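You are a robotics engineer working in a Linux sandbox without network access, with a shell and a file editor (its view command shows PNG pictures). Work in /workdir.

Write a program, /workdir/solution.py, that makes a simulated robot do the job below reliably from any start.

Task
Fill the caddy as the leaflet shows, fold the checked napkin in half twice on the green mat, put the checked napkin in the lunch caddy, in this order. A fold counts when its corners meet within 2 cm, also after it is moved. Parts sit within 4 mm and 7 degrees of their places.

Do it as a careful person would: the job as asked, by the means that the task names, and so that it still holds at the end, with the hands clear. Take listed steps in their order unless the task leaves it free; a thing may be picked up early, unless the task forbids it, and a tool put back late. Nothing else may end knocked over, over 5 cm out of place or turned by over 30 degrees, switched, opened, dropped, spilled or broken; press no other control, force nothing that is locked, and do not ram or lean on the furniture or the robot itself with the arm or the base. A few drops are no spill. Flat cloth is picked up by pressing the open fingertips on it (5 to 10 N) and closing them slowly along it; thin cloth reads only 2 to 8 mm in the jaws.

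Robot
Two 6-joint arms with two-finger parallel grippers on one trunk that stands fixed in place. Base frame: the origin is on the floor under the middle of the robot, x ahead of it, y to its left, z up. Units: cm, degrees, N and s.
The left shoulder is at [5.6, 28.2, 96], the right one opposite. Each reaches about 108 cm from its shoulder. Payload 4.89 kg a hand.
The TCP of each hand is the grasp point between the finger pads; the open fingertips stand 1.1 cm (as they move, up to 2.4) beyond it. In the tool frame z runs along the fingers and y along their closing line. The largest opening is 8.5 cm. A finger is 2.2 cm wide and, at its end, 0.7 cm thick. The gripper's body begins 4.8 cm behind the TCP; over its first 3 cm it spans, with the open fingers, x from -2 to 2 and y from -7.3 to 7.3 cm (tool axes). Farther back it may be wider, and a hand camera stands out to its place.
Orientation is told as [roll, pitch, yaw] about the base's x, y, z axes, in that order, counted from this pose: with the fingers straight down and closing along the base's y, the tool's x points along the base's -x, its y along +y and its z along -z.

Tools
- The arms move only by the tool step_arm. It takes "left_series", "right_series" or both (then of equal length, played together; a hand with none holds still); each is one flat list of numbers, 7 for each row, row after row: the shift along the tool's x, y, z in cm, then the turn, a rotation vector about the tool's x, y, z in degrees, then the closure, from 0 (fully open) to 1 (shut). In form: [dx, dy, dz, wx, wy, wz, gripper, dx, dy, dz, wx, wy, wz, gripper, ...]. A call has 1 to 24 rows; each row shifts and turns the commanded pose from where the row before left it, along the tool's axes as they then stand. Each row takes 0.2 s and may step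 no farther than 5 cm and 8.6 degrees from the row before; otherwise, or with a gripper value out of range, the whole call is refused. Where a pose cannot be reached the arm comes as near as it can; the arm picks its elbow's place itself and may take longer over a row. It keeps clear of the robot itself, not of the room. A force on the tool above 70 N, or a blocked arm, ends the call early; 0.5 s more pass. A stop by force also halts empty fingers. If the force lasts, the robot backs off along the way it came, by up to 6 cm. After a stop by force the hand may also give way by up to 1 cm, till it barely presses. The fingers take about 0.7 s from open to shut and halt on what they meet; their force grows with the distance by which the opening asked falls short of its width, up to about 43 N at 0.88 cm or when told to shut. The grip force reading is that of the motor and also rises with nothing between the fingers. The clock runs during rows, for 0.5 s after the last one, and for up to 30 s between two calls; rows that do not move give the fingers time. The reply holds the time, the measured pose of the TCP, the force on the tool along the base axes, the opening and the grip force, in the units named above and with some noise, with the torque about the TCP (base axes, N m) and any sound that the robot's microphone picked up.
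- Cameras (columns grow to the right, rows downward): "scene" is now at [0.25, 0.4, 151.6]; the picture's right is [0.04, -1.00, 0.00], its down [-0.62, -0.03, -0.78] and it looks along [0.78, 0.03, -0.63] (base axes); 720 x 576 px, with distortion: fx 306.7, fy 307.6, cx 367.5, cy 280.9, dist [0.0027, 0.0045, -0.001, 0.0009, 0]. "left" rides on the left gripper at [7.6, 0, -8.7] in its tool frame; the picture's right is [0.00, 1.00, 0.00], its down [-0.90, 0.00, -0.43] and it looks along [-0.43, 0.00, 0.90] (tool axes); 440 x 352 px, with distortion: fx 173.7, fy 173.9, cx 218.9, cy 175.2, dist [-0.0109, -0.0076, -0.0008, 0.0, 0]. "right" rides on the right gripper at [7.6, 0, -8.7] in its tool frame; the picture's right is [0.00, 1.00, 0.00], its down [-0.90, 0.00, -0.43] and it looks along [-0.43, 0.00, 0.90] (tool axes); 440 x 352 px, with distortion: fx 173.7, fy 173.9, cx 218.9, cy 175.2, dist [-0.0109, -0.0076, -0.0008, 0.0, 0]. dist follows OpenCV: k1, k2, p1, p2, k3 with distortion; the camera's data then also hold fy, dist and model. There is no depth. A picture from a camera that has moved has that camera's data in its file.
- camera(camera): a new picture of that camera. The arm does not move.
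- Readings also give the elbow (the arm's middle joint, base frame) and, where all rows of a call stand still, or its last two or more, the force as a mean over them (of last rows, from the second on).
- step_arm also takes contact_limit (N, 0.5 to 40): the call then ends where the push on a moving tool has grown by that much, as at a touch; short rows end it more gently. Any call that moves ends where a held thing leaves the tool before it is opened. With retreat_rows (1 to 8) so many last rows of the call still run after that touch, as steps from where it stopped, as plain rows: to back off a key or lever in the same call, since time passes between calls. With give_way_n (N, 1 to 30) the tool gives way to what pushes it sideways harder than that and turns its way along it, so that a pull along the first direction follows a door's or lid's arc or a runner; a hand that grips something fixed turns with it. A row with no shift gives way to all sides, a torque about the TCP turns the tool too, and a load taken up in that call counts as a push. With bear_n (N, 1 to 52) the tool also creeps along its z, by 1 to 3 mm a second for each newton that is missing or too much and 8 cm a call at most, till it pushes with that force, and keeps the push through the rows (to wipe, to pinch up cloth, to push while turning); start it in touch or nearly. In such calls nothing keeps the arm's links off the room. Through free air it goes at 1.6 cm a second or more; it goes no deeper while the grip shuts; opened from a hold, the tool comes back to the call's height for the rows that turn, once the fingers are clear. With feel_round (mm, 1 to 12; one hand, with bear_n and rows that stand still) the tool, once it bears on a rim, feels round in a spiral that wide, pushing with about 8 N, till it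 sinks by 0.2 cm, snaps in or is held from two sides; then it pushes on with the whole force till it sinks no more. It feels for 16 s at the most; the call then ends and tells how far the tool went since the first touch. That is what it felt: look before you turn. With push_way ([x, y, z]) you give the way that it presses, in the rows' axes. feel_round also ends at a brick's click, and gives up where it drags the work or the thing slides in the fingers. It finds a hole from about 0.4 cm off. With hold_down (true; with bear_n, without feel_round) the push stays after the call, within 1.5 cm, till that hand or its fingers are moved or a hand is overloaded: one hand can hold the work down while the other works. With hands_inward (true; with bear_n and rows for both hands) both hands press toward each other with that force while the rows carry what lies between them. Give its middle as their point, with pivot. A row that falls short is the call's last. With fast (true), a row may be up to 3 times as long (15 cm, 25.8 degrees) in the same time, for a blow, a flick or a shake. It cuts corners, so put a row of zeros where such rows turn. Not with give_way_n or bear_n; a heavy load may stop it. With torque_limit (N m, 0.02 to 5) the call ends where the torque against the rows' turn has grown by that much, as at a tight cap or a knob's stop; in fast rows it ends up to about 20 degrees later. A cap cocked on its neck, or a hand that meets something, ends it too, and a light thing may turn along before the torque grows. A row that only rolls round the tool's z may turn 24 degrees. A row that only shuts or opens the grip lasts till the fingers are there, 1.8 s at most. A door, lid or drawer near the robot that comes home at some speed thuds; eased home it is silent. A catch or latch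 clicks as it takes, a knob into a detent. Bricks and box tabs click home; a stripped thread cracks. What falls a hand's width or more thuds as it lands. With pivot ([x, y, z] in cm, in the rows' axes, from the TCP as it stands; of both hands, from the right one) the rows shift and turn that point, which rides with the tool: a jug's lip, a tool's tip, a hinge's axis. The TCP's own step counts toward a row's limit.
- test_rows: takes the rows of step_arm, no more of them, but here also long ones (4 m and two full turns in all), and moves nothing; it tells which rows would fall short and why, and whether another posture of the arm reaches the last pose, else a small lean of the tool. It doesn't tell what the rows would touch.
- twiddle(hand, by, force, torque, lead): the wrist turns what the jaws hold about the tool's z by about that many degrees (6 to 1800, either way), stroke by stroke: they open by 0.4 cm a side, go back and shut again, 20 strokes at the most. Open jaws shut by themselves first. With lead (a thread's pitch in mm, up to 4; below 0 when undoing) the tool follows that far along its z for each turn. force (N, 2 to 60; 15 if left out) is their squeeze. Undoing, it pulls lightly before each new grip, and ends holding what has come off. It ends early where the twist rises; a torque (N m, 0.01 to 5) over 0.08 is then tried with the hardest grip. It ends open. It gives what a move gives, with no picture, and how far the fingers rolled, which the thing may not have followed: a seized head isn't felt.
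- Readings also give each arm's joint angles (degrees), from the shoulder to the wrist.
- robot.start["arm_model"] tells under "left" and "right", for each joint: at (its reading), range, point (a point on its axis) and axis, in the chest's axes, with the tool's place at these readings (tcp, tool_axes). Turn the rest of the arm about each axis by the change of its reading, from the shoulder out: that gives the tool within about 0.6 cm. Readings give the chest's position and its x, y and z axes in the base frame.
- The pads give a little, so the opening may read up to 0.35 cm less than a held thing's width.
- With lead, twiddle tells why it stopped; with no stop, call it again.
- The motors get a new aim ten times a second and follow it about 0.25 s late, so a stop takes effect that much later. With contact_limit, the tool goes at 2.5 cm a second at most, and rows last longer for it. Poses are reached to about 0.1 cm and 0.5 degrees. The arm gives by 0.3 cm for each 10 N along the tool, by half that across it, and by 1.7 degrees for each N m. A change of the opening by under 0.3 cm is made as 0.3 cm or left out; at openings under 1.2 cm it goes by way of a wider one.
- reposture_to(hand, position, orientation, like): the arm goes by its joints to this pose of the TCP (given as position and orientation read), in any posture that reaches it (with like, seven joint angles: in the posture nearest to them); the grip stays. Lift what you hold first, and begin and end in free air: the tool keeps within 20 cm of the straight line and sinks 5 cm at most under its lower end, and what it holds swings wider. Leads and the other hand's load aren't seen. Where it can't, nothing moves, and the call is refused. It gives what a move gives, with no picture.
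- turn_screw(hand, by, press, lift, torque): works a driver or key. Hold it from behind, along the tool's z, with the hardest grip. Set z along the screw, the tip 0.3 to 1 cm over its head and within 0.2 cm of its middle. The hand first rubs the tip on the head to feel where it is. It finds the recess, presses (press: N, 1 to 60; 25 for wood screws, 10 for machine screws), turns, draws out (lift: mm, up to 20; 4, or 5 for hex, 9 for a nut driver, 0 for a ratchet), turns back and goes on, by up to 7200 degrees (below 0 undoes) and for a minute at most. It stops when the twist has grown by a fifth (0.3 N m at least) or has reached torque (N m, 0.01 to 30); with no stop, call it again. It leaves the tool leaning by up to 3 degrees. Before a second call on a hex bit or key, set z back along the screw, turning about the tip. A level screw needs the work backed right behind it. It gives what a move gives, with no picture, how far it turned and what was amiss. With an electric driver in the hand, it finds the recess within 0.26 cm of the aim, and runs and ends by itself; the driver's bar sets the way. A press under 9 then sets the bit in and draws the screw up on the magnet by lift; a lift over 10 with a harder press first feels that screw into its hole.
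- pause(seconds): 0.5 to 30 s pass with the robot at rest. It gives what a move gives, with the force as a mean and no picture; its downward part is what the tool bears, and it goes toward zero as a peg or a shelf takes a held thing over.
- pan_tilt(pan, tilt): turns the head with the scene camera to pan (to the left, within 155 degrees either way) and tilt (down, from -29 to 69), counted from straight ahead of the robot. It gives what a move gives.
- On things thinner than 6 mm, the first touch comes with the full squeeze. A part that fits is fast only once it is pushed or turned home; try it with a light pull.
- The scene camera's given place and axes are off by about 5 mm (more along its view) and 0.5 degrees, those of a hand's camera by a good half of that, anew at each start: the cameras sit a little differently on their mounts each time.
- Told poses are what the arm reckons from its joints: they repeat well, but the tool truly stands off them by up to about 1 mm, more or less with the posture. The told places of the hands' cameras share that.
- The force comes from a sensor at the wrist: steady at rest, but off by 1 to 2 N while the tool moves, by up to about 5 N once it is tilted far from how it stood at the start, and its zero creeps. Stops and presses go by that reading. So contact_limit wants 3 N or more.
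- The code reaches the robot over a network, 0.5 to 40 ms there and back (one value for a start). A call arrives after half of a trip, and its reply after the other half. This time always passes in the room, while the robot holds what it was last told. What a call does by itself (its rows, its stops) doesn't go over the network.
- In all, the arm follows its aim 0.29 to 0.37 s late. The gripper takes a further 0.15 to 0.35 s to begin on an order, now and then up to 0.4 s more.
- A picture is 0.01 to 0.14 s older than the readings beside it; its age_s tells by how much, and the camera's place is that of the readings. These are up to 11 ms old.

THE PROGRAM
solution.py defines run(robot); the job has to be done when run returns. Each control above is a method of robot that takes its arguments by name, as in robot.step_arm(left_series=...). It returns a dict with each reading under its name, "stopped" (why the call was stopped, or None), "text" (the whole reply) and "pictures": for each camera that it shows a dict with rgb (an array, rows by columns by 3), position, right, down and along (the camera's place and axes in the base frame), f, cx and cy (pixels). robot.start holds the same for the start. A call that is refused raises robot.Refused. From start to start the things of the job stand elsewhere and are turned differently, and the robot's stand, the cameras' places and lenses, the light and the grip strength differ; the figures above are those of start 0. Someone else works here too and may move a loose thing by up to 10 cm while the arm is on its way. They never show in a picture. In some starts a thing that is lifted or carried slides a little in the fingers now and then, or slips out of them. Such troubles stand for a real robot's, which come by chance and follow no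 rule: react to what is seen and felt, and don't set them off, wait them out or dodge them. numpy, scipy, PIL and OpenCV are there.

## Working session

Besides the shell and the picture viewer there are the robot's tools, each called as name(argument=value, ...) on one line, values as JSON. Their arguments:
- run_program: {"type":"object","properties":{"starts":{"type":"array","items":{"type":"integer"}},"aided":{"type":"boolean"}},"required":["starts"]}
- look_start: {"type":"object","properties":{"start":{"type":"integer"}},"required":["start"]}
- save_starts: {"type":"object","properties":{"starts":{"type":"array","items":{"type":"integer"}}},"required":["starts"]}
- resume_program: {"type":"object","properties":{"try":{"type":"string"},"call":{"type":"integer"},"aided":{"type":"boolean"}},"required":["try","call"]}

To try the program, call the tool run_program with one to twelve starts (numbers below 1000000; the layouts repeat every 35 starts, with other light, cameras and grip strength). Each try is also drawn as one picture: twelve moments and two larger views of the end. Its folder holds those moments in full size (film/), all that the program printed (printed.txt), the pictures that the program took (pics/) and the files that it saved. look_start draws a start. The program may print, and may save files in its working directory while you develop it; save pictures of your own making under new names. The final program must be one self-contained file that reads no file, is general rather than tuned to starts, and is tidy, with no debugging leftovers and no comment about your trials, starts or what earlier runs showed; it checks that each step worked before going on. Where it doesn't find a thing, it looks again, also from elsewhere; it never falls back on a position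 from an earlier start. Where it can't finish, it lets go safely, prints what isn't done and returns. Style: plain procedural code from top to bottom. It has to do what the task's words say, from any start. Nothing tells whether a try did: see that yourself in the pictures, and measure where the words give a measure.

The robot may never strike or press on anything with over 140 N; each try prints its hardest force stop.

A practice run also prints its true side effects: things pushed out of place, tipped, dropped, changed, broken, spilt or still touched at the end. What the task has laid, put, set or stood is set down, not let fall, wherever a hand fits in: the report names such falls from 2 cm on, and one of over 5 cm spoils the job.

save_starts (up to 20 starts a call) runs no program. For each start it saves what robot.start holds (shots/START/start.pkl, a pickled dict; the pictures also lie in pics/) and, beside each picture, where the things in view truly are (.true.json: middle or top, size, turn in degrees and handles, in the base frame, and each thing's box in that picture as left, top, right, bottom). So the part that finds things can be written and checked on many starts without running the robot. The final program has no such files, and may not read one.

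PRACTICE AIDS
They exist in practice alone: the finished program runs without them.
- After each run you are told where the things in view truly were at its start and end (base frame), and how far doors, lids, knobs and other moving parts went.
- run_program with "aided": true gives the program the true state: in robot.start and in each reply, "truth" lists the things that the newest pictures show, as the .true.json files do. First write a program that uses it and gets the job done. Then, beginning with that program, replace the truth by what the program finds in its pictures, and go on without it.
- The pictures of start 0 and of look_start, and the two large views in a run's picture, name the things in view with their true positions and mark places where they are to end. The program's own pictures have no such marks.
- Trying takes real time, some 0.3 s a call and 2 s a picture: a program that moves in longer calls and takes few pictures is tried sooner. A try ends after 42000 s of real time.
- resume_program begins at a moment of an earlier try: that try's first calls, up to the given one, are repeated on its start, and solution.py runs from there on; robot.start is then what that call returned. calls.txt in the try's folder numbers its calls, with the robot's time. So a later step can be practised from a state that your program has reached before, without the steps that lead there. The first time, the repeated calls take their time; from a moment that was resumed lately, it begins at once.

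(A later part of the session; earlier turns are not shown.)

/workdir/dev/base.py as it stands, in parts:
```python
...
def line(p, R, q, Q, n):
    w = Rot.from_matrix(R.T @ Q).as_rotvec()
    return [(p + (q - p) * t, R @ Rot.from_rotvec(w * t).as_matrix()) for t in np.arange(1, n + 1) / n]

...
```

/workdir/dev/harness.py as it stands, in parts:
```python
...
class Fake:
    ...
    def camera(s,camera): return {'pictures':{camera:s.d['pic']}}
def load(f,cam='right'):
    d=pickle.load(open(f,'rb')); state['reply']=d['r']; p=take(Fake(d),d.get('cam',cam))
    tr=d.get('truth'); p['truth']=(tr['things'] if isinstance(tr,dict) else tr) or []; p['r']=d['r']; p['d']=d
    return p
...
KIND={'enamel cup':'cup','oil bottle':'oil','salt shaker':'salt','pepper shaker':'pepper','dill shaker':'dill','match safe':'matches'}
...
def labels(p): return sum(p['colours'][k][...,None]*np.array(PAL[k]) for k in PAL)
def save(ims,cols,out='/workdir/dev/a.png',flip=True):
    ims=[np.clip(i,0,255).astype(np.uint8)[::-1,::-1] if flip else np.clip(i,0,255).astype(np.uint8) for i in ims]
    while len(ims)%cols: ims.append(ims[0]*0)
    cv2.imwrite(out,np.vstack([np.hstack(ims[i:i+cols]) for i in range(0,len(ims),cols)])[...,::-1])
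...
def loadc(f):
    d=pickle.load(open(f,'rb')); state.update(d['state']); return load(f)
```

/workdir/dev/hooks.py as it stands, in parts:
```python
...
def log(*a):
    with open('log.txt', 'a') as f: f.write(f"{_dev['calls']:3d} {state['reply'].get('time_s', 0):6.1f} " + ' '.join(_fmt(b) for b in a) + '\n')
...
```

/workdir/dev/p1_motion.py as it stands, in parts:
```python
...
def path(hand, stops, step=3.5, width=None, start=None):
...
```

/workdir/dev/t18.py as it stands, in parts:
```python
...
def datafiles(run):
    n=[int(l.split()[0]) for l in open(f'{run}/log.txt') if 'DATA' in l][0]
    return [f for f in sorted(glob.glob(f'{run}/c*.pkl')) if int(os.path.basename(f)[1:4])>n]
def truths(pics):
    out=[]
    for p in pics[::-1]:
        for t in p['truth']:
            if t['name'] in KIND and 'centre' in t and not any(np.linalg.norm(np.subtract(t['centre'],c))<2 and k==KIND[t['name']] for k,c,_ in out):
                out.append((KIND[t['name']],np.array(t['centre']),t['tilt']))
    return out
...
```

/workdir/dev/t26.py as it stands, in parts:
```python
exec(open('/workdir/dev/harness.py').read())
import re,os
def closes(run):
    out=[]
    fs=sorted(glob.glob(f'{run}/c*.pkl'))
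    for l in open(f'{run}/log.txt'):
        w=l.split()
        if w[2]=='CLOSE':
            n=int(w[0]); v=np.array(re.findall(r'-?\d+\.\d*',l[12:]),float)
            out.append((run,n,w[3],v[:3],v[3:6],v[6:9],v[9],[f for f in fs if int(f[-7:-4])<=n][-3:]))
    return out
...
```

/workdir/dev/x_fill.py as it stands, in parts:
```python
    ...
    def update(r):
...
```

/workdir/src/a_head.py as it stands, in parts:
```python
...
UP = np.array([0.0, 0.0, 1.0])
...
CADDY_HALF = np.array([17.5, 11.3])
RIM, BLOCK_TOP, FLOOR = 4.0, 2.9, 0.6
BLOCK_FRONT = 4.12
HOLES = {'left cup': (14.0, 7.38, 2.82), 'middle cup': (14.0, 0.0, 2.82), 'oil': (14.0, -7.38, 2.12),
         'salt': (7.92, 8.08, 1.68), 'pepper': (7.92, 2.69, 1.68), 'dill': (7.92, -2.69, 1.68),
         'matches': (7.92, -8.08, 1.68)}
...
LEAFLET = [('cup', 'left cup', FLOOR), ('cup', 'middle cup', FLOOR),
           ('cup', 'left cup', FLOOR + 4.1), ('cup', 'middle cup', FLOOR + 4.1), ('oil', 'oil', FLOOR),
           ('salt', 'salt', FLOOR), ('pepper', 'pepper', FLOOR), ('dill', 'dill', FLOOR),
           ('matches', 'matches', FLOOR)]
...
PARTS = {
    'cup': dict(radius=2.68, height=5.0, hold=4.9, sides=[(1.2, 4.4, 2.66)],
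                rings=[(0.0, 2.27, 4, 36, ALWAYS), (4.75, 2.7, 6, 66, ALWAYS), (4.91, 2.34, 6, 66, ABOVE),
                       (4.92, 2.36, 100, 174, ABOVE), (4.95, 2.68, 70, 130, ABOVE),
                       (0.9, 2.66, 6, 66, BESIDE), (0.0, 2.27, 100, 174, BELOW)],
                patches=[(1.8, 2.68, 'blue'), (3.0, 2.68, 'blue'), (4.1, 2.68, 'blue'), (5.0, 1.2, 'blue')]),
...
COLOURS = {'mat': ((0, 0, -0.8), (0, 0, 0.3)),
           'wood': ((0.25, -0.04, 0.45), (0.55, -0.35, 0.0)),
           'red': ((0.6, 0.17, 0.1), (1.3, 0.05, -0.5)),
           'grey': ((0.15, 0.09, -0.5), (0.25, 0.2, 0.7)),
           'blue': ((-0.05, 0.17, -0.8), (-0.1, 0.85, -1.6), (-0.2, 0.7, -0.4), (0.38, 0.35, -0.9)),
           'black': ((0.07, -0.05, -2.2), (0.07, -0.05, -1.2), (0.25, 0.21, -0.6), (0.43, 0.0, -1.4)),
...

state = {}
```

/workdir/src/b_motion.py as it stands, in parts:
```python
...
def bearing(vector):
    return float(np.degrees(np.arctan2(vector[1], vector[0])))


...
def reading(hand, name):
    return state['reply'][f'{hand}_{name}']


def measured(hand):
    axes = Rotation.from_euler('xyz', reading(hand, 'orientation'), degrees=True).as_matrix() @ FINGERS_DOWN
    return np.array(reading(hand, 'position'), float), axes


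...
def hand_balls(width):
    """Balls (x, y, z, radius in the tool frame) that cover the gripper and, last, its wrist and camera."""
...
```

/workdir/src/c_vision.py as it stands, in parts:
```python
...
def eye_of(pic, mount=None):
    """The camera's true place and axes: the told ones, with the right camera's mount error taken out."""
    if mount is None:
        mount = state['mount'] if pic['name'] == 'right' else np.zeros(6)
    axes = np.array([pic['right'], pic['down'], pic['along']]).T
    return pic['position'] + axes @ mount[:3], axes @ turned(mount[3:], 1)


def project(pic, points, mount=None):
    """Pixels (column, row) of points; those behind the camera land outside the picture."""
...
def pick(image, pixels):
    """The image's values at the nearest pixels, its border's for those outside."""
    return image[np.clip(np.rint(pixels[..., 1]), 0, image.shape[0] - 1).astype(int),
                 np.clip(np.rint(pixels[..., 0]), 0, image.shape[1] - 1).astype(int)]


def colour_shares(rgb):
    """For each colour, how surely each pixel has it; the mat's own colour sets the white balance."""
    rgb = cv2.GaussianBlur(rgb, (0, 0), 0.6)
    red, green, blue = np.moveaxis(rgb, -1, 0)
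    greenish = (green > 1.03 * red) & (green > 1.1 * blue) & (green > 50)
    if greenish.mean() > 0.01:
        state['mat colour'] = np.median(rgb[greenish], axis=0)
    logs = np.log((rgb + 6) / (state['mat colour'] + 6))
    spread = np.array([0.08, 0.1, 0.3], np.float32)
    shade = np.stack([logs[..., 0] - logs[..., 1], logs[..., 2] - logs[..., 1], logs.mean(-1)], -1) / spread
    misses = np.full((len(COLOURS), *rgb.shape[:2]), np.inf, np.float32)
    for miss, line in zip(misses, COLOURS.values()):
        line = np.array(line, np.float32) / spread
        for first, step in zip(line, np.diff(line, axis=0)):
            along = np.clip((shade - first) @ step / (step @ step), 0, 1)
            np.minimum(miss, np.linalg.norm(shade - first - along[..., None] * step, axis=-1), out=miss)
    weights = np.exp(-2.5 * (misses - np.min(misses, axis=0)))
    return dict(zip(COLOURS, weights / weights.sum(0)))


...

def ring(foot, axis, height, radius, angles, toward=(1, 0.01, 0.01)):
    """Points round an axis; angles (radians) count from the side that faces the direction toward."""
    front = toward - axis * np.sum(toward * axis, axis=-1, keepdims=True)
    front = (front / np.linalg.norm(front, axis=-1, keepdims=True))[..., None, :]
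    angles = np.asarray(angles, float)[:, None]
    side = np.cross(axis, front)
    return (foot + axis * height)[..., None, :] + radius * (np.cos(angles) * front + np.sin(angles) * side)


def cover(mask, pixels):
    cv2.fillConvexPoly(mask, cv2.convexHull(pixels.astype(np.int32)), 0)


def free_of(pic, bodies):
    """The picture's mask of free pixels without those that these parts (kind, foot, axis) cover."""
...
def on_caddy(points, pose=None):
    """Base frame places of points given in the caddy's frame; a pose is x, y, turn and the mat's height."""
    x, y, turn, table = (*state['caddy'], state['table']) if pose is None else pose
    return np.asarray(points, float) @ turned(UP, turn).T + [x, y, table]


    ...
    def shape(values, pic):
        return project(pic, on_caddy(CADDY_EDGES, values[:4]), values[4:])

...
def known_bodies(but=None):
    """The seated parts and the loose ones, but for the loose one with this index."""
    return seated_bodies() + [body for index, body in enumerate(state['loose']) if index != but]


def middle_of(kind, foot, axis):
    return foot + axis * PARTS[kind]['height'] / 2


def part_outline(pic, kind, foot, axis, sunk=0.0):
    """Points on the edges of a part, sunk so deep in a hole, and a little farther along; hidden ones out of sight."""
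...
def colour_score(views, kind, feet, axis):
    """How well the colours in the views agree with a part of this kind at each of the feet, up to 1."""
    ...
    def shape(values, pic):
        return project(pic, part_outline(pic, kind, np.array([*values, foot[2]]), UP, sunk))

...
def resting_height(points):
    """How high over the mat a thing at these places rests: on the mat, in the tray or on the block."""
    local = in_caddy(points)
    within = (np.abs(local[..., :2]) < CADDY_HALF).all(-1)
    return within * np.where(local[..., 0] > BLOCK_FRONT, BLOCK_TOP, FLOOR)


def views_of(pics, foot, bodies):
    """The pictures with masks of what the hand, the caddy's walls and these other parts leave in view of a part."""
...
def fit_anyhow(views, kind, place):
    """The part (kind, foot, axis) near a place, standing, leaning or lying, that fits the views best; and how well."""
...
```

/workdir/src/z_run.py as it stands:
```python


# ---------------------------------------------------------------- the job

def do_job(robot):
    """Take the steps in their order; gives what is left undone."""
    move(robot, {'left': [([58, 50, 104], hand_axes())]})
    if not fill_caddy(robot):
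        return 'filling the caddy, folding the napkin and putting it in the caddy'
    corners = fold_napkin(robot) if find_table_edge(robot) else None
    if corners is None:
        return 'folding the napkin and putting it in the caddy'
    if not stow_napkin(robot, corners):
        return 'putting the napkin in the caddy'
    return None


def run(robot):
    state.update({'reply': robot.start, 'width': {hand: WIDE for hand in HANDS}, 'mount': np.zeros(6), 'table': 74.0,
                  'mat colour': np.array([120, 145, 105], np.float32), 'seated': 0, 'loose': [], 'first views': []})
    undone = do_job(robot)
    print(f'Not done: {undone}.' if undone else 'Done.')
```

```bash
cd /workdir; for d in runs/030_*; do echo == $d; sed -n '/DATA/,$p' $d/log.txt | grep -v true | cut -c1-150; done
cat > dev/t27.py <<'E'
exec(open('/workdir/dev/t26.py').read().split("if __name__")[0])
exec(open('/workdir/dev/t18.py').read().split("if __name__")[0].split('\n',1)[1])
def true_of(pics,kind,place):
    c=[(np.linalg.norm(c[:2]-place[:2]),c,t) for k,c,t in truths(pics) if k==kind]
    return min(c,key=lambda x:x[0]) if c else (99,place*0,0)
if __name__=='__main__':
  for run in sys.argv[1:]:
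    for c in closes(run):
        pics=[loadc(f) for f in c[7]]
        state['loose']=[b for b in state['loose'] if not (b[0]==c[2] and np.linalg.norm(middle_of(*b)[:2]-c[3][:2])<1.5)]
        t=time.time(); v=views_of(pics,c[3],known_bodies())
        body,worth=fit_anyhow(v,c[2],c[3])
        d,tc,tt=true_of(pics,c[2],c[3])
        print(run[5:],c[1],c[2],'TRUE' if d<4 else 'false','worth %.2f'%worth,'col %.2f'%colour_score(v,*body),'err',(middle_of(*body)-tc).round(1) if d<4 else '', 'tilt %.0f'%np.degrees(np.arccos(body[2][2])),tt if d<4 else '','yaw %.0f'%bearing(body[2]),'%.0fs'%(time.time()-t),flush=True)
E
python dev/t27.py runs/030_*
```

```text
== runs/030_start410
 73  153.9 DATA
 91  177.7 CLOSE cup [81.34 -5.97 76.12] -> [81.34 -5.97 77.02] [0. 0. 1.] 0.00
 93  179.8 there cup [-0.12 -0.02  0.  ] 0.74 0.82
100  187.6 CLOSE matches [ 80.35 -19.97  76.12] -> [ 80.35 -19.97  78.32] [0. 0. 1.] 0.00
103  190.6 there matches [-0.05  0.08  0.  ] 0.72 0.99
110  198.5 CLOSE dill [ 74.34 -12.98  76.12] -> [ 74.34 -12.98  77.87] [0. 0. 1.] 0.00
112  200.6 there dill [-0.05  0.08  0.  ] 0.80 0.23
119  208.4 CLOSE salt [68.34 -6.98 76.12] -> [68.34 -6.98 77.87] [0. 0. 1.] 0.00
122  211.5 there salt [0.02 0.18 0.  ] 0.72 0.43
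129  219.6 CLOSE pepper [ 67.35 -19.98  76.12] -> [ 67.35 -19.98  77.87] [0. 0. 1.] 0.00
131  221.7 there pepper [-0.08  0.11  0.  ] 0.68 0.24
131  221.7 END real 281.58
== runs/030_start411
 72  150.8 DATA
 90  174.1 CLOSE salt [81.33 -5.99 76.13] -> [81.33 -5.99 77.88] [0. 0. 1.] 0.00
 92  176.2 there salt [-0.07 -0.12  0.  ] 0.55 0.26
 99  183.8 CLOSE pepper [ 80.33 -19.99  76.13] -> [ 80.33 -19.99  77.88] [0. 0. 1.] 0.00
101  185.9 there pepper [-0.16  0.1   0.  ] 0.62 0.16
108  193.5 CLOSE matches [ 74.33 -12.99  76.13] -> [ 74.33 -12.99  78.33] [0. 0. 1.] 0.00
110  195.6 there matches [-0.05 -0.18  0.  ] 0.90 0.99
117  203.2 CLOSE oil [68.33 -6.99 76.13] -> [68.33 -6.99 79.38] [0. 0. 1.] 0.00
120  206.1 there oil [0.08 0.07 0.  ] 0.69 0.60
127  213.7 CLOSE dill [ 67.33 -19.99  76.13] -> [ 67.33 -19.99  77.88] [0. 0. 1.] 0.00
130  216.6 there dill [-0.09  0.08  0.  ] 0.68 0.24
130  216.6 END real 293.16
== runs/030_start412
 68  141.7 DATA
 86  165.4 CLOSE matches [81.56 -6.17 76.26] -> [81.56 -6.17 78.46] [0. 0. 1.] 0.00
 88  167.6 there matches [ 0.1  -0.04  0.  ] 0.70 0.81
 95  175.6 CLOSE dill [ 80.58 -20.17  76.26] -> [ 80.58 -20.17  78.01] [0. 0. 1.] 0.00
 97  177.7 there dill [0.09 0.05 0.  ] 0.53 0.16
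104  185.9 CLOSE pepper [68.56 -7.18 76.26] -> [68.56 -7.18 78.01] [0. 0. 1.] 0.00
106  188.0 there pepper [ 0.1 -0.1  0. ] 0.65 0.21
112  194.9 CLOSE salt [ 67.58 -20.18  76.26] -> [ 67.58 -20.18  78.01] [0. 0. 1.] 0.00
114  197.0 there salt [0.1  0.03 0.  ] 0.72 0.23
114  197.0 END real 237.72
030_start410 91 cup TRUE worth 0.63 col 0.79 err [-0.2  0.1 -0.1] tilt 0 0 yaw 0 5s
030_start410 100 matches TRUE worth 0.77 col 0.92 err [-0.2  0.1 -0.1] tilt 0 0 yaw 0 4s
030_start410 110 dill TRUE worth 0.22 col 0.22 err [-0.2  0.1 -0. ] tilt 0 0 yaw 0 4s
030_start410 119 salt TRUE worth 0.43 col 0.51 err [-0.2  0.  -0. ] tilt 0 0 yaw 0 4s
030_start410 129 pepper TRUE worth 0.22 col 0.24 err [-0.1  0.1 -0. ] tilt 0 0 yaw 0 4s
030_start411 90 salt TRUE worth 0.20 col 0.57 err [-0.3 -0.2  3.2] tilt 171 0 yaw 27 4s
030_start411 99 pepper TRUE worth 0.19 col 0.21 err [-0.2  0.  -0. ] tilt 0 0 yaw 0 6s
030_start411 108 matches TRUE worth 0.83 col 0.84 err [-0.1  0.  -0.1] tilt 0 0 yaw 0 4s
030_start411 117 oil TRUE worth 0.60 col 0.77 err [-0.1  0.1 -0. ] tilt 0 0 yaw 0 4s
030_start411 127 dill TRUE worth 0.19 col 0.20 err [-0.1  0.1 -0. ] tilt 0 0 yaw 0 4s
030_start412 86 matches TRUE worth 0.61 col 0.68 err [ 0.1 -0.2  0.1] tilt 0 0 yaw 0 6s
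030_start412 95 dill TRUE worth 0.17 col 0.21 err [ 0.  -0.2  0.1] tilt 0 0 yaw 0 5s
030_start412 104 pepper TRUE worth 0.19 col 0.20 err [ 0.1 -0.1  0.1] tilt 0 0 yaw 0 4s
030_start412 112 salt TRUE worth 0.23 col 0.72 err [-0.  -0.3  3.4] tilt 177 0 yaw 21 4s
```

```bash
cd /workdir; python dev/t26.py 030_start410:110 030_start410:129 030_start411:90 030_start411:99 030_start412:95 030_start412:112
```

```text
(no output)
```

View /workdir/dev/a.png

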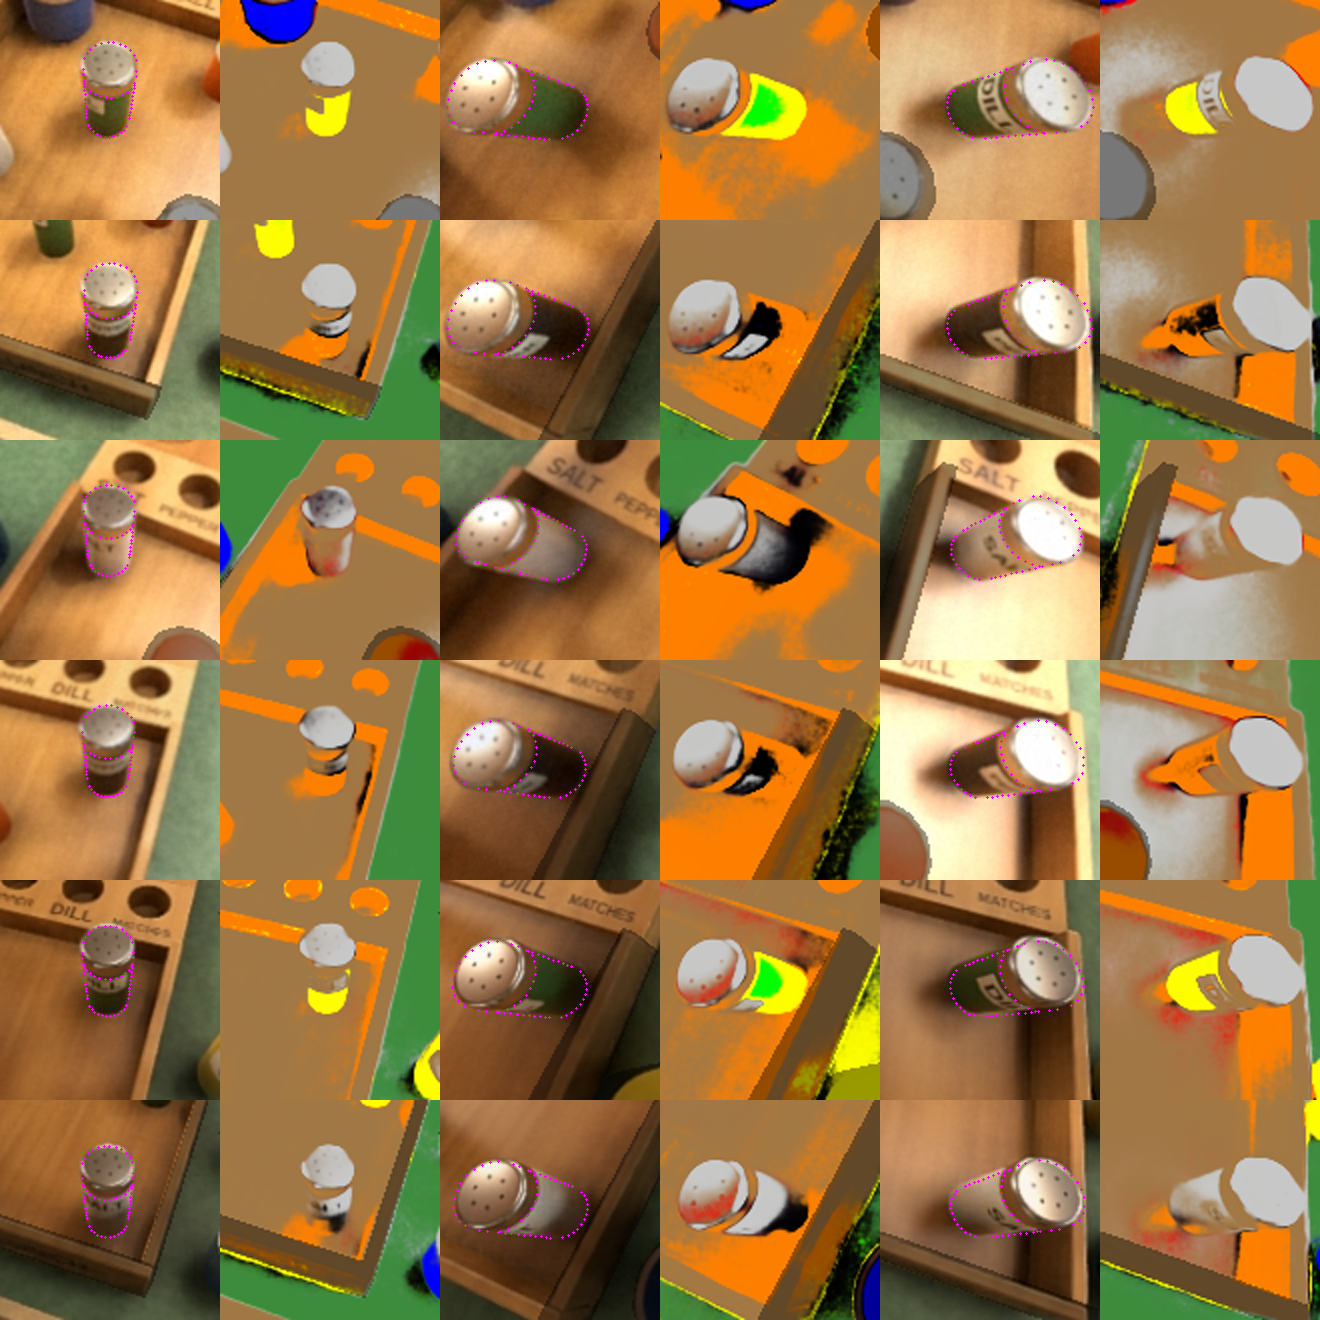

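```bash
cd /workdir; cat > dev/t28.py <<'E'
exec(open('/workdir/dev/t27.py').read().split("if __name__")[0])
import matplotlib; matplotlib.use('Agg'); import matplotlib.pyplot as plt
pts={k:[] for k in ('salt','pepper','dill','matches','cup','oil','wood')}
for run in sorted(glob.glob('runs/030_*')):
    fs=datafiles(run); pics=[loadc(f) for f in fs]; tr=truths(pics)
    bodies=[(k,c-UP*PARTS[k]['height']/2,UP) for k,c,t in tr]
    for p in pics:
        state.update(p['d']['state'])
        g=on_caddy([(x,y,FLOOR) for x in np.arange(-15,3,1.) for y in np.arange(-9,9.1,1.)])
        px=project(p,g); fr=pick(free_of(p,bodies),px)>0
        if fr.sum()<50: continue
        rgb=cv2.GaussianBlur(p['rgb'],(0,0),.6)
        ref=np.median(pick(rgb,px)[pick(p['free'],px)>0],0)
        def shade(v):
            l=np.log((v+6)/(ref+6)); return np.stack([l[...,0]-l[...,1],l[...,2]-l[...,1],l.mean(-1)],-1)
        pts['wood']+=list(shade(pick(rgb,px)[fr])[::3])
        for b in bodies:
            if resting_height(b[1])!=FLOOR: continue
            v=views_of([p],b[1],bodies)[0][1]
            tw=eye_of(p)[0]-b[1]
            if np.hypot(*tw[:2])/np.linalg.norm(tw)<0.35: continue
            for h,r,c in PARTS[b[0]]['patches'][:3]:
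                q=project(p,ring(b[1],UP,h,r,(-.7,0,.7),tw)); pts[b[0]]+=list(shade(pick(rgb,q)[pick(v,q)>0]))
fig,ax=plt.subplots(1,2,figsize=(15,7))
for k,c in (('wood','tan'),('salt','grey'),('pepper','k'),('dill','g'),('matches','orange'),('cup','b'),('oil','y')):
    a=np.array(pts[k]); ax[0].plot(a[:,0],a[:,1],'.',color=c,ms=3); ax[1].plot(a[:,0],a[:,2],'.',color=c,ms=3)
for n,l in COLOURS.items():
    l=np.array(l); ax[0].plot(l[:,0],l[:,1],'-',color=np.array(PAL[n])/255); ax[1].plot(l[:,0],l[:,2],'-',color=np.array(PAL[n])/255)
for a in ax: a.grid()
plt.tight_layout(); plt.savefig('dev/a.png',dpi=80)
E
python dev/t28.py
```

```text
Traceback (most recent call last):
  File "/workdir/dev/t28.py", line 1, in <module>
    exec(open('/workdir/dev/t27.py').read().split("if __name__")[0])
    ~~~~^^^^^^^^^^^^^^^^^^^^^^^^^^^^^^^^^^^^^^^^^^^^^^^^^^^^^^^^^^^^
  File "<string>", line 1
    exec(open('/workdir/dev/t26.py').read().split("
                                                  ^
SyntaxError: unterminated string literal (detected at line 1)
```

View /workdir/dev/a.png

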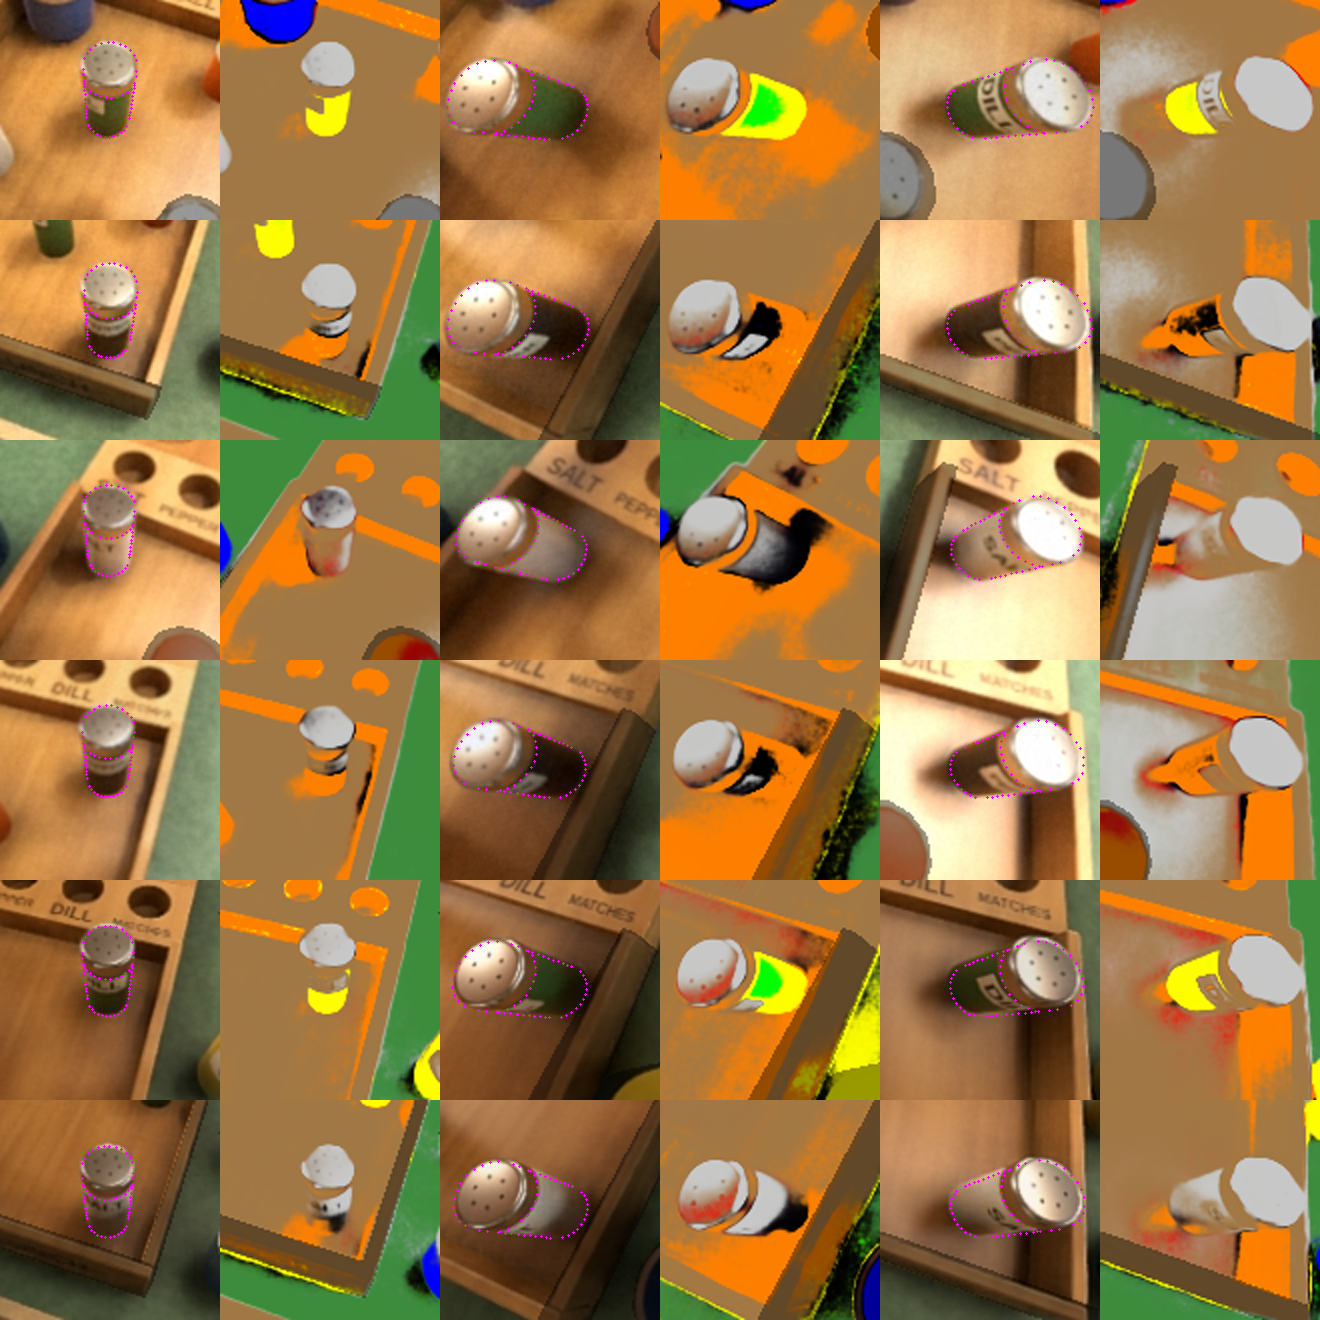

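```bash
cd /workdir; cat > dev/lib.py <<'E'
exec(open('/workdir/dev/harness.py').read())
import re,os
def closes(run):
    out=[]
    fs=sorted(glob.glob(f'{run}/c*.pkl'))
    for l in open(f'{run}/log.txt'):
        w=l.split()
        if len(w)>2 and w[2]=='CLOSE':
            n=int(w[0]); v=np.array(re.findall(r'-?\d+\.\d*',l[12:]),float)
            out.append((run,n,w[3],v[:3],v[3:6],v[6:9],v[9],[f for f in fs if int(os.path.basename(f)[1:-4])<=n][-3:]))
    return out
def datafiles(run):
    n=[int(l.split()[0]) for l in open(f'{run}/log.txt') if 'DATA' in l][0]
    return [f for f in sorted(glob.glob(f'{run}/c*.pkl')) if int(os.path.basename(f)[1:4])>n]
def truths(pics):
    out=[]
    for p in pics[::-1]:
        for t in p['truth']:
            if t['name'] in KIND and 'centre' in t and not any(np.linalg.norm(np.subtract(t['centre'],c))<2 and k==KIND[t['name']] for k,c,_ in out):
                out.append((KIND[t['name']],np.array(t['centre']),t['tilt']))
    return out
def true_of(pics,kind,place):
    c=[(np.linalg.norm(c[:2]-place[:2]),c,t) for k,c,t in truths(pics) if k==kind]
    return min(c,key=lambda x:x[0]) if c else (99,place*0,0)
E
sed -i '1s/.*/exec(open("\/workdir\/dev\/lib.py").read())/' dev/t28.py
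python - <<'E'
s=open('/workdir/dev/t27.py').read()
open('/workdir/dev/t27.py','w').write('exec(open("/workdir/dev/lib.py").read())\n'+s[s.index("if __name__=='__main__'"):])
E
rm dev/a.png; python dev/t28.py
```

```text
Traceback (most recent call last):
  File "/workdir/dev/t28.py", line 2, in <module>
    import matplotlib; matplotlib.use('Agg'); import matplotlib.pyplot as plt
    ^^^^^^^^^^^^^^^^^
ModuleNotFoundError: No module named 'matplotlib'
```

View /workdir/dev/a.png

```text
The path /workdir/dev/a.png does not exist. Please provide a valid path.
```

```bash
cd /workdir; python - <<'E'
s=open('/workdir/dev/t28.py').read()
s=s.replace("import matplotlib; matplotlib.use('Agg'); import matplotlib.pyplot as plt\n","")
s=s[:s.index('fig,ax')]+'''
ims=[]
for j,sc in ((1,250),(2,150)):
    im=np.full((620,560,3),255,np.uint8); P=lambda a:(int(250+a[0]*250),int(220-a[j]*sc))
    for g in np.arange(-3,3,.25):
        cv2.line(im,P([g,-5,-5]),P([g,5,5]),(225,)*3 if g else (120,)*3); cv2.line(im,P([-5,g,g]),P([5,g,g]),(225,)*3 if g else (120,)*3)
    for k,c in (('wood','wood'),('salt','grey'),('pepper','black'),('dill','green'),('matches','orange'),('cup','blue'),('oil','yellow')):
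        for a in pts[k]: cv2.circle(im,P(a),1 if k=='wood' else 2,(120,160,200) if k=='salt' else PAL[c],-1)
    ims.append(im)
save(ims,2,flip=False)
for k in pts: print(k,len(pts[k]),np.percentile(pts[k],[10,50,90],axis=0).round(2).tolist())
'''
open('/workdir/dev/t28.py','w').write(s)
E
python dev/t28.py
```

```text
salt 447 [[-0.24, 0.05, -0.64], [-0.12, 0.29, -0.18], [0.01, 0.44, 0.3]]
pepper 408 [[0.01, -0.34, -1.64], [0.11, -0.13, -1.36], [0.19, 0.09, -0.93]]
dill 464 [[-0.43, -0.5, -1.39], [-0.25, -0.34, -1.01], [-0.09, -0.19, -0.69]]
matches 530 [[0.41, -1.0, -1.22], [0.54, -0.74, -0.91], [0.65, -0.46, -0.56]]
cup 208 [[-0.43, 0.38, -1.11], [-0.19, 0.68, -0.7], [-0.01, 0.96, -0.36]]
oil 146 [[-0.12, -1.14, -1.02], [0.07, -0.67, -0.59], [0.17, -0.29, -0.08]]
wood 5181 [[-0.1, -0.14, -0.36], [0.0, -0.01, 0.05], [0.07, 0.18, 0.25]]
```

View /workdir/dev/a.png

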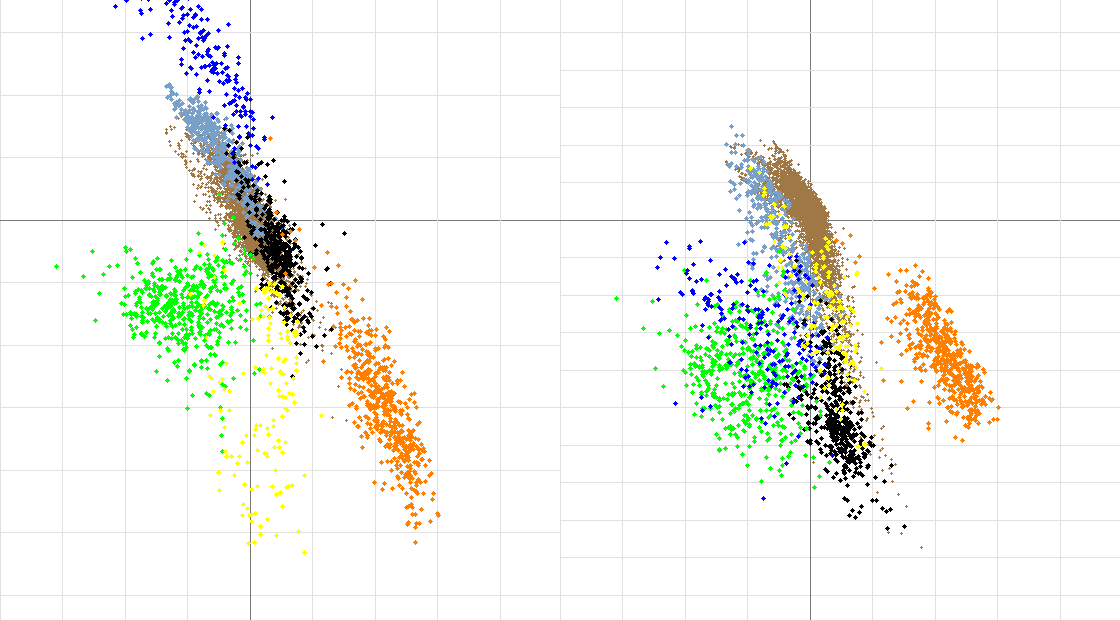

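```bash
cd /workdir; cp -r src dev/src_old3; python - <<'E'
import re
def sub(f,a,b):
    s=open(f).read(); assert s.count(a)==1,(f,a,s.count(a)); open(f,'w').write(s.replace(a,b))
sub('src/a_head.py',"""
state = {}""","""
# Parts mirror the ground they rest on, so in the tray their colours are told against its wood.
TRAY_COLOURS = {'mat': ((-0.4, 0.15, -0.1), (-0.4, 0.15, 0.1)),
                'wood': ((-0.12, 0.2, 0.4), (0.03, -0.03, 0.0), (0.1, -0.2, -0.55)),
                'red': ((0.3, 0.35, -0.1), (0.9, 0.2, -0.8)),
                'grey': ((-0.03, 0.13, -0.6), (-0.15, 0.33, -0.1), (-0.3, 0.5, 0.5)),
                'blue': ((0.0, 0.42, -0.7), (-0.55, 1.05, -0.6), (-0.5, 1.0, -1.6)),
                'black': ((0.18, -0.3, -1.7), (0.08, -0.08, -1.15), (-0.15, 0.2, -1.4), (-0.3, 0.15, -2.2)),
                'green': ((-0.13, -0.3, -1.1), (-0.5, -0.35, -1.1), (-0.55, -0.1, -0.5)),
                'yellow': ((0.02, -0.45, -0.4), (0.05, -1.2, -0.8), (-0.15, -0.5, 0.1)),
                'orange': ((0.62, -0.95, -1.2), (0.4, -0.4, -0.5), (0.35, -0.1, -0.1))}

state = {}""")
s=open('src/c_vision.py').read()
a=s.index('def colour_shares'); b=s.index('def ring(')
s=s[:a]+'''def cover(mask, pixels, value=0):
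    return cv2.fillConvexPoly(mask, cv2.convexHull(pixels.astype(np.int32)), value)


def colour_shares(pixels, ground, palette):
    """For each colour of a palette, how surely each pixel has it; the ground's colour sets the white balance."""
    logs = np.log((pixels + 6) / (ground + 6))
    spread = np.array([0.08, 0.1, 0.3], np.float32)
    shade = np.stack([logs[..., 0] - logs[..., 1], logs[..., 2] - logs[..., 1], logs.mean(-1)], -1) / spread
    misses = np.full((len(palette), *pixels.shape[:-1]), np.inf, np.float32)
    for miss, line in zip(misses, palette.values()):
        line = np.array(line, np.float32) / spread
        for first, step in zip(line, np.diff(line, axis=0)):
            along = np.clip((shade - first) @ step / (step @ step), 0, 1)
            np.minimum(miss, np.linalg.norm(shade - first - along[..., None] * step, axis=-1), out=miss)
    weights = np.exp(-2.5 * (misses - np.min(misses, axis=0)))
    return dict(zip(palette, weights / weights.sum(0)))


def colours_in(pic):
    """For each colour, how surely each pixel of a picture has it."""
    rgb = cv2.GaussianBlur(pic['rgb'], (0, 0), 0.6)
    red, green, blue = np.moveaxis(rgb, -1, 0)
    greenish = (green > 1.03 * red) & (green > 1.1 * blue) & (green > 50)
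    if greenish.mean() > 0.01:
        state['mat colour'] = np.median(rgb[greenish], axis=0)
    colours = colour_shares(rgb, state['mat colour'], COLOURS)
    if state['caddy'] is not None and state['seated'] < len(LEAFLET):
        tray = cover(0 * pic['free'], project(pic, on_caddy([(x, y, RIM) for x, y in TRAY])), 1) * pic['free'] > 0
        if tray.sum() > 2000:
            for name, share in colour_shares(rgb[tray], np.median(rgb[tray], axis=0), TRAY_COLOURS).items():
                colours[name][tray] = share
    return colours


def take(robot, hand='right'):
    """A new picture from a hand's camera, with its colours and a mask of the pixels that the hand leaves free."""
    pic = dict(robot.camera(camera=hand)['pictures'][hand], name=hand)
    pic['rgb'] = pic['rgb'].astype(np.float32)
    pic['free'] = np.pad(np.ones(np.subtract(pic['rgb'].shape[:2], 6), np.uint8), 3)
    position, axes = measured(hand)
    balls = hand_balls(reading(hand, 'grip_width'))[:-5]
    centres = position + balls[:, :3] @ axes.T
    depths = (centres - pic['position']) @ pic['along']
    for pixel, radius in zip(project(pic, centres), balls[:, 3] * pic['f'] / depths):
        cv2.circle(pic['free'], tuple(int(v) for v in pixel), int(1.25 * radius + (4 if radius > 13 else 1)), 0, -1)
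    pic['colours'] = colours_in(pic)
    return pic


'''+s[b:]
s=s.replace('''def cover(mask, pixels):
    cv2.fillConvexPoly(mask, cv2.convexHull(pixels.astype(np.int32)), 0)


''','')
open('src/c_vision.py','w').write(s)
sub('src/a_head.py',"BLOCK_FRONT = 4.12\n","BLOCK_FRONT = 4.12\nTRAY = list(itertools.product((0.8 - CADDY_HALF[0], BLOCK_FRONT), (0.8 - CADDY_HALF[1], CADDY_HALF[1] - 0.8)))\n")
sub('src/z_run.py',"'seated': 0,","'caddy': None, 'seated': 0,")
E
sed -i "s/def loadc(f):\n    d=pickle/XX/" dev/harness.py
python - <<'E'
s=open('/workdir/dev/harness.py').read()
s=s.replace("d=pickle.load(open(f,'rb')); state.update(d['state']); return load(f)","d=pickle.load(open(f,'rb')); state.update({'caddy':None,**d['state']}); return load(f)")
open('/workdir/dev/harness.py','w').write(s)
E
(python dev/t27.py runs/030_* > /tmp/a.txt &  python dev/t27.py runs/029_* > /tmp/b.txt; wait); cat /tmp/a.txt /tmp/b.txt
```

```text
030_start410 91 cup TRUE worth 0.64 col 0.80 err [-0.2  0.1 -0.1] tilt 0 0 yaw 0 6s
030_start410 100 matches TRUE worth 0.83 col 1.00 err [-0.2  0.1 -0.1] tilt 0 0 yaw 0 5s
030_start410 110 dill TRUE worth 0.79 col 0.97 err [-0.2  0.1 -0. ] tilt 0 0 yaw 0 6s
030_start410 119 salt TRUE worth 0.64 col 0.80 err [-0.2  0.  -0. ] tilt 0 0 yaw 0 7s
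030_start410 129 pepper TRUE worth 0.67 col 0.87 err [-0.1  0.1 -0. ] tilt 0 0 yaw 0 7s
030_start411 90 salt TRUE worth 0.51 col 0.69 err [-0.1  0.  -0. ] tilt 0 0 yaw 0 5s
030_start411 99 pepper TRUE worth 0.59 col 0.80 err [-0.2  0.  -0. ] tilt 0 0 yaw 0 6s
030_start411 108 matches TRUE worth 0.98 col 1.00 err [-0.1  0.  -0.1] tilt 0 0 yaw 0 5s
030_start411 117 oil TRUE worth 0.69 col 0.90 err [-0.1  0.1 -0. ] tilt 0 0 yaw 0 5s
030_start411 127 dill TRUE worth 0.67 col 0.87 err [-0.1  0.1 -0. ] tilt 0 0 yaw 0 6s
030_start412 86 matches TRUE worth 0.87 col 1.00 err [ 0.1 -0.2  0.1] tilt 0 0 yaw 0 5s
030_start412 95 dill TRUE worth 0.59 col 0.97 err [ 0.  -0.2  0.1] tilt 0 0 yaw 0 7s
030_start412 104 pepper TRUE worth 0.67 col 0.89 err [ 0.1 -0.1  0.1] tilt 0 0 yaw 0 7s
030_start412 112 salt TRUE worth 0.43 col 0.64 err [ 0.1 -0.1  0.1] tilt 0 0 yaw 0 7s
029_start401 61 pepper TRUE worth 0.23 col 0.32 err [-0.   0.1 -0.1] tilt 90 89 yaw 172 6s
029_start401 68 pepper TRUE worth 0.17 col 0.49 err [-0.8  0.4  0.4] tilt 102 89 yaw 178 5s
029_start401 81 pepper TRUE worth 0.22 col 0.50 err [ 0.9  0.1 -0.5] tilt 99 89 yaw -3 6s
029_start401 88 pepper false worth 0.10 col 0.18 err  tilt 0  yaw 0 6s
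029_start401 94 pepper false worth 0.05 col 0.19 err  tilt 43  yaw -159 7s
029_start401 106 pepper TRUE worth 0.20 col 0.31 err [-0.   0.1 -0.1] tilt 90 89 yaw 172 5s
029_start401 113 pepper false worth 0.11 col 0.22 err  tilt 0  yaw 0 5s
029_start401 119 pepper false worth 0.05 col -0.00 err  tilt 0  yaw 0 6s
029_start402 60 oil TRUE worth 0.78 col 0.95 err [ 0.1  0.1 -0.1] tilt 73 73 yaw -90 6s
029_start402 66 dill TRUE worth 0.56 col 0.76 err [ 0.  -0.  -0.1] tilt 90 89 yaw -123 5s
029_start402 90 dill TRUE worth 0.57 col 0.77 err [ 0.  -0.  -0.1] tilt 90 89 yaw -123 5s
029_start402 115 dill TRUE worth 0.56 col 0.71 err [ 0.1 -0.1 -0.1] tilt 91 89 yaw -70 5s
029_start403 23 salt false worth 0.06 col 0.05 err  tilt 0  yaw 0 7s
029_start403 29 salt false worth 0.13 col 0.33 err  tilt 141  yaw 46 7s
029_start403 35 salt TRUE worth 0.45 col 0.56 err [-0.1  0.  -0.1] tilt 0 0 yaw 0 6s
029_start403 78 salt TRUE worth 0.60 col 0.84 err [-0.1  0.1 -0.2] tilt 88 89 yaw -8 5s
029_start403 84 pepper TRUE worth 0.31 col 0.65 err [-0.8 -0.7 -0.4] tilt 93 89 yaw 33 5s
029_start403 90 matches TRUE worth 0.87 col 0.98 err [-0.1  0.1 -0.2] tilt 88 89 yaw -135 5s
029_start403 115 salt TRUE worth 0.67 col 0.89 err [-0.1  0.1 -0.2] tilt 87 89 yaw -8 4s
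029_start403 121 pepper TRUE worth 0.49 col 0.67 err [-2.8 -1.3 -0.2] tilt 90 89 yaw -153 6s
029_start403 127 matches TRUE worth 0.94 col 0.99 err [-0.2  0.1 -0.2] tilt 89 89 yaw -135 4s
029_start403 150 salt TRUE worth 0.63 col 0.85 err [-0.1  0.1 -0.2] tilt 88 89 yaw -8 4s
029_start403 156 pepper TRUE worth 0.47 col 0.69 err [-2.7 -1.3 -0.3] tilt 91 89 yaw -152 6s
029_start403 162 matches TRUE worth 0.91 col 0.98 err [-0.2  0.1 -0.2] tilt 89 89 yaw -135 6s
029_start403 197 cup TRUE worth 0.43 col 0.50 err [-0.2  0.1 -0.1] tilt 0 0 yaw 0 7s
029_start403 203 salt TRUE worth 0.60 col 0.83 err [-0.1  0.1 -0.2] tilt 88 89 yaw -8 4s
029_start403 209 pepper TRUE worth 0.46 col 0.67 err [-2.8 -1.3 -0.2] tilt 91 89 yaw -152 4s
029_start403 215 matches TRUE worth 0.91 col 0.99 err [-0.2  0.1 -0.2] tilt 88 89 yaw -135 4s
029_start403 249 cup TRUE worth 0.41 col 0.52 err [-0.1  0.  -0.1] tilt 0 0 yaw 0 7s
029_start403 255 salt TRUE worth 0.61 col 0.85 err [-0.1  0.1 -0.2] tilt 87 89 yaw -8 4s
029_start403 261 pepper TRUE worth 0.48 col 0.71 err [-2.8 -1.3 -0.2] tilt 91 89 yaw -153 4s
029_start403 267 matches TRUE worth 0.92 col 0.98 err [-0.2  0.1 -0.2] tilt 89 89 yaw -135 5s
029_start403 301 cup TRUE worth 0.42 col 0.52 err [-0.1  0.  -0.1] tilt 0 0 yaw 0 4s
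029_start403 307 salt TRUE worth 0.56 col 0.83 err [-0.1  0.1 -0.2] tilt 88 89 yaw -8 4s
029_start403 313 pepper TRUE worth 0.42 col 0.58 err [-0.1  0.1 -0.3] tilt 91 89 yaw -50 4s
029_start403 320 matches TRUE worth 0.93 col 0.99 err [-0.2  0.1 -0.2] tilt 88 89 yaw -135 4s
029_start403 356 cup TRUE worth 0.42 col 0.51 err [-0.1  0.  -0.1] tilt 0 0 yaw 0 4s
029_start403 362 salt TRUE worth 0.53 col 0.79 err [-0.1  0.  -0.2] tilt 87 89 yaw -8 4s
029_start403 368 pepper TRUE worth 0.41 col 0.58 err [-0.1  0.1 -0.2] tilt 91 89 yaw -50 4s
029_start403 375 matches TRUE worth 0.94 col 0.99 err [-0.2  0.1 -0.2] tilt 89 89 yaw -135 3s
029_start403 409 cup TRUE worth 0.44 col 0.54 err [-0.1  0.  -0.1] tilt 0 0 yaw 0 5s
029_start403 415 salt TRUE worth 0.44 col 0.71 err [-0.2  0.1 -0.2] tilt 91 89 yaw 130 4s
029_start403 421 pepper TRUE worth 0.43 col 0.58 err [-0.1  0.  -0.2] tilt 90 89 yaw -50 4s
029_start403 427 matches TRUE worth 0.88 col 0.98 err [-0.2  0.1 -0.2] tilt 88 89 yaw -135 5s
029_start405 60 pepper TRUE worth 0.34 col 0.57 err [ 0.  -0.2  0.1] tilt 88 89 yaw -0 5s
029_start405 72 pepper TRUE worth 0.30 col 0.66 err [-0.1 -0.4 -0.3] tilt 93 89 yaw 6 5s
029_start405 78 pepper false worth 0.13 col 0.41 err  tilt 35  yaw 129 5s
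029_start405 85 pepper false worth 0.07 col 0.11 err  tilt 0  yaw 0 5s
029_start405 95 pepper TRUE worth 0.30 col 0.55 err [ 0.  -0.2  0.1] tilt 88 89 yaw -1 4s
029_start405 101 pepper false worth 0.08 col 0.12 err  tilt 0  yaw 0 4s
029_start405 108 pepper false worth 0.13 col 0.41 err  tilt 47  yaw 146 4s
```

```bash
cd /workdir; cat > dev/t26.py <<'E'
exec(open('/workdir/dev/lib.py').read())
ims=[]
for a in sys.argv[1:]:
    run,n=a.split(':')
    c=[c for c in closes('runs/'+run) if c[1]==int(n)][0]
    pics=[loadc(f) for f in c[7]]
    v=views_of(pics,c[3],known_bodies())
    body,w=fit_anyhow(v,c[2],c[3]); print(a,c[3],middle_of(*body),body[2],w,true_of(pics,c[2],c[3]))
    for p,fr in v:
        x,y=project(p,c[3]).astype(int)
        for k,im in enumerate((p['rgb'],labels(p))):
            im=im*np.where(fr,1,0.6 if k else 1)[...,None]
            im=np.pad(im,((60,60),(60,60),(0,0)))[y+5:y+115,x+5:x+115]; im=cv2.resize(im.astype(np.float32),None,fx=2,fy=2,interpolation=cv2.INTER_CUBIC)
            if k==0:
                for q in project(p,part_outline(p,*body)[0]): cv2.circle(im,tuple(((q-[x-55,y-55])*2+.5).astype(int).tolist()),1,(255,0,255),-1)
            ims.append(im)
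save(ims,6)
E
python dev/t26.py 029_start401:61 029_start401:81 029_start403:84 029_start403:121 029_start405:60
```

```text
029_start401:61 [74.73  1.41 75.61] [73.77  0.88 75.54] [-0.99  0.13 -0.01] 0.228459814761166 (np.float64(1.1122050170719482), array([73.8,  0.8, 75.6]), 89)
029_start401:81 [75.53  1.41 75.61] [74.66  0.92 75.1 ] [ 0.99 -0.05 -0.16] 0.2205980070918465 (np.float64(1.834393632784418), array([73.8,  0.8, 75.6]), 89)
029_start403:84 [84.14 12.24 75.44] [84.06 11.42 75.23] [ 0.84  0.55 -0.05] 0.31254483119933685 (np.float64(0.7727871634544714), array([84.9, 12.1, 75.6]), 89)
029_start403:121 [84.15 11.84 75.44] [82.12 10.79 75.36] [-0.89 -0.46 -0.  ] 0.4870439915430993 (np.float64(0.7937883848986453), array([84.9, 12.1, 75.6]), 89)
029_start405:60 [80.65 -0.26 75.57] [81.83 -0.38 75.74] [ 1.   -0.    0.03] 0.3422013442847446 (np.float64(1.151564153662305), array([81.8, -0.2, 75.6]), 89)
```

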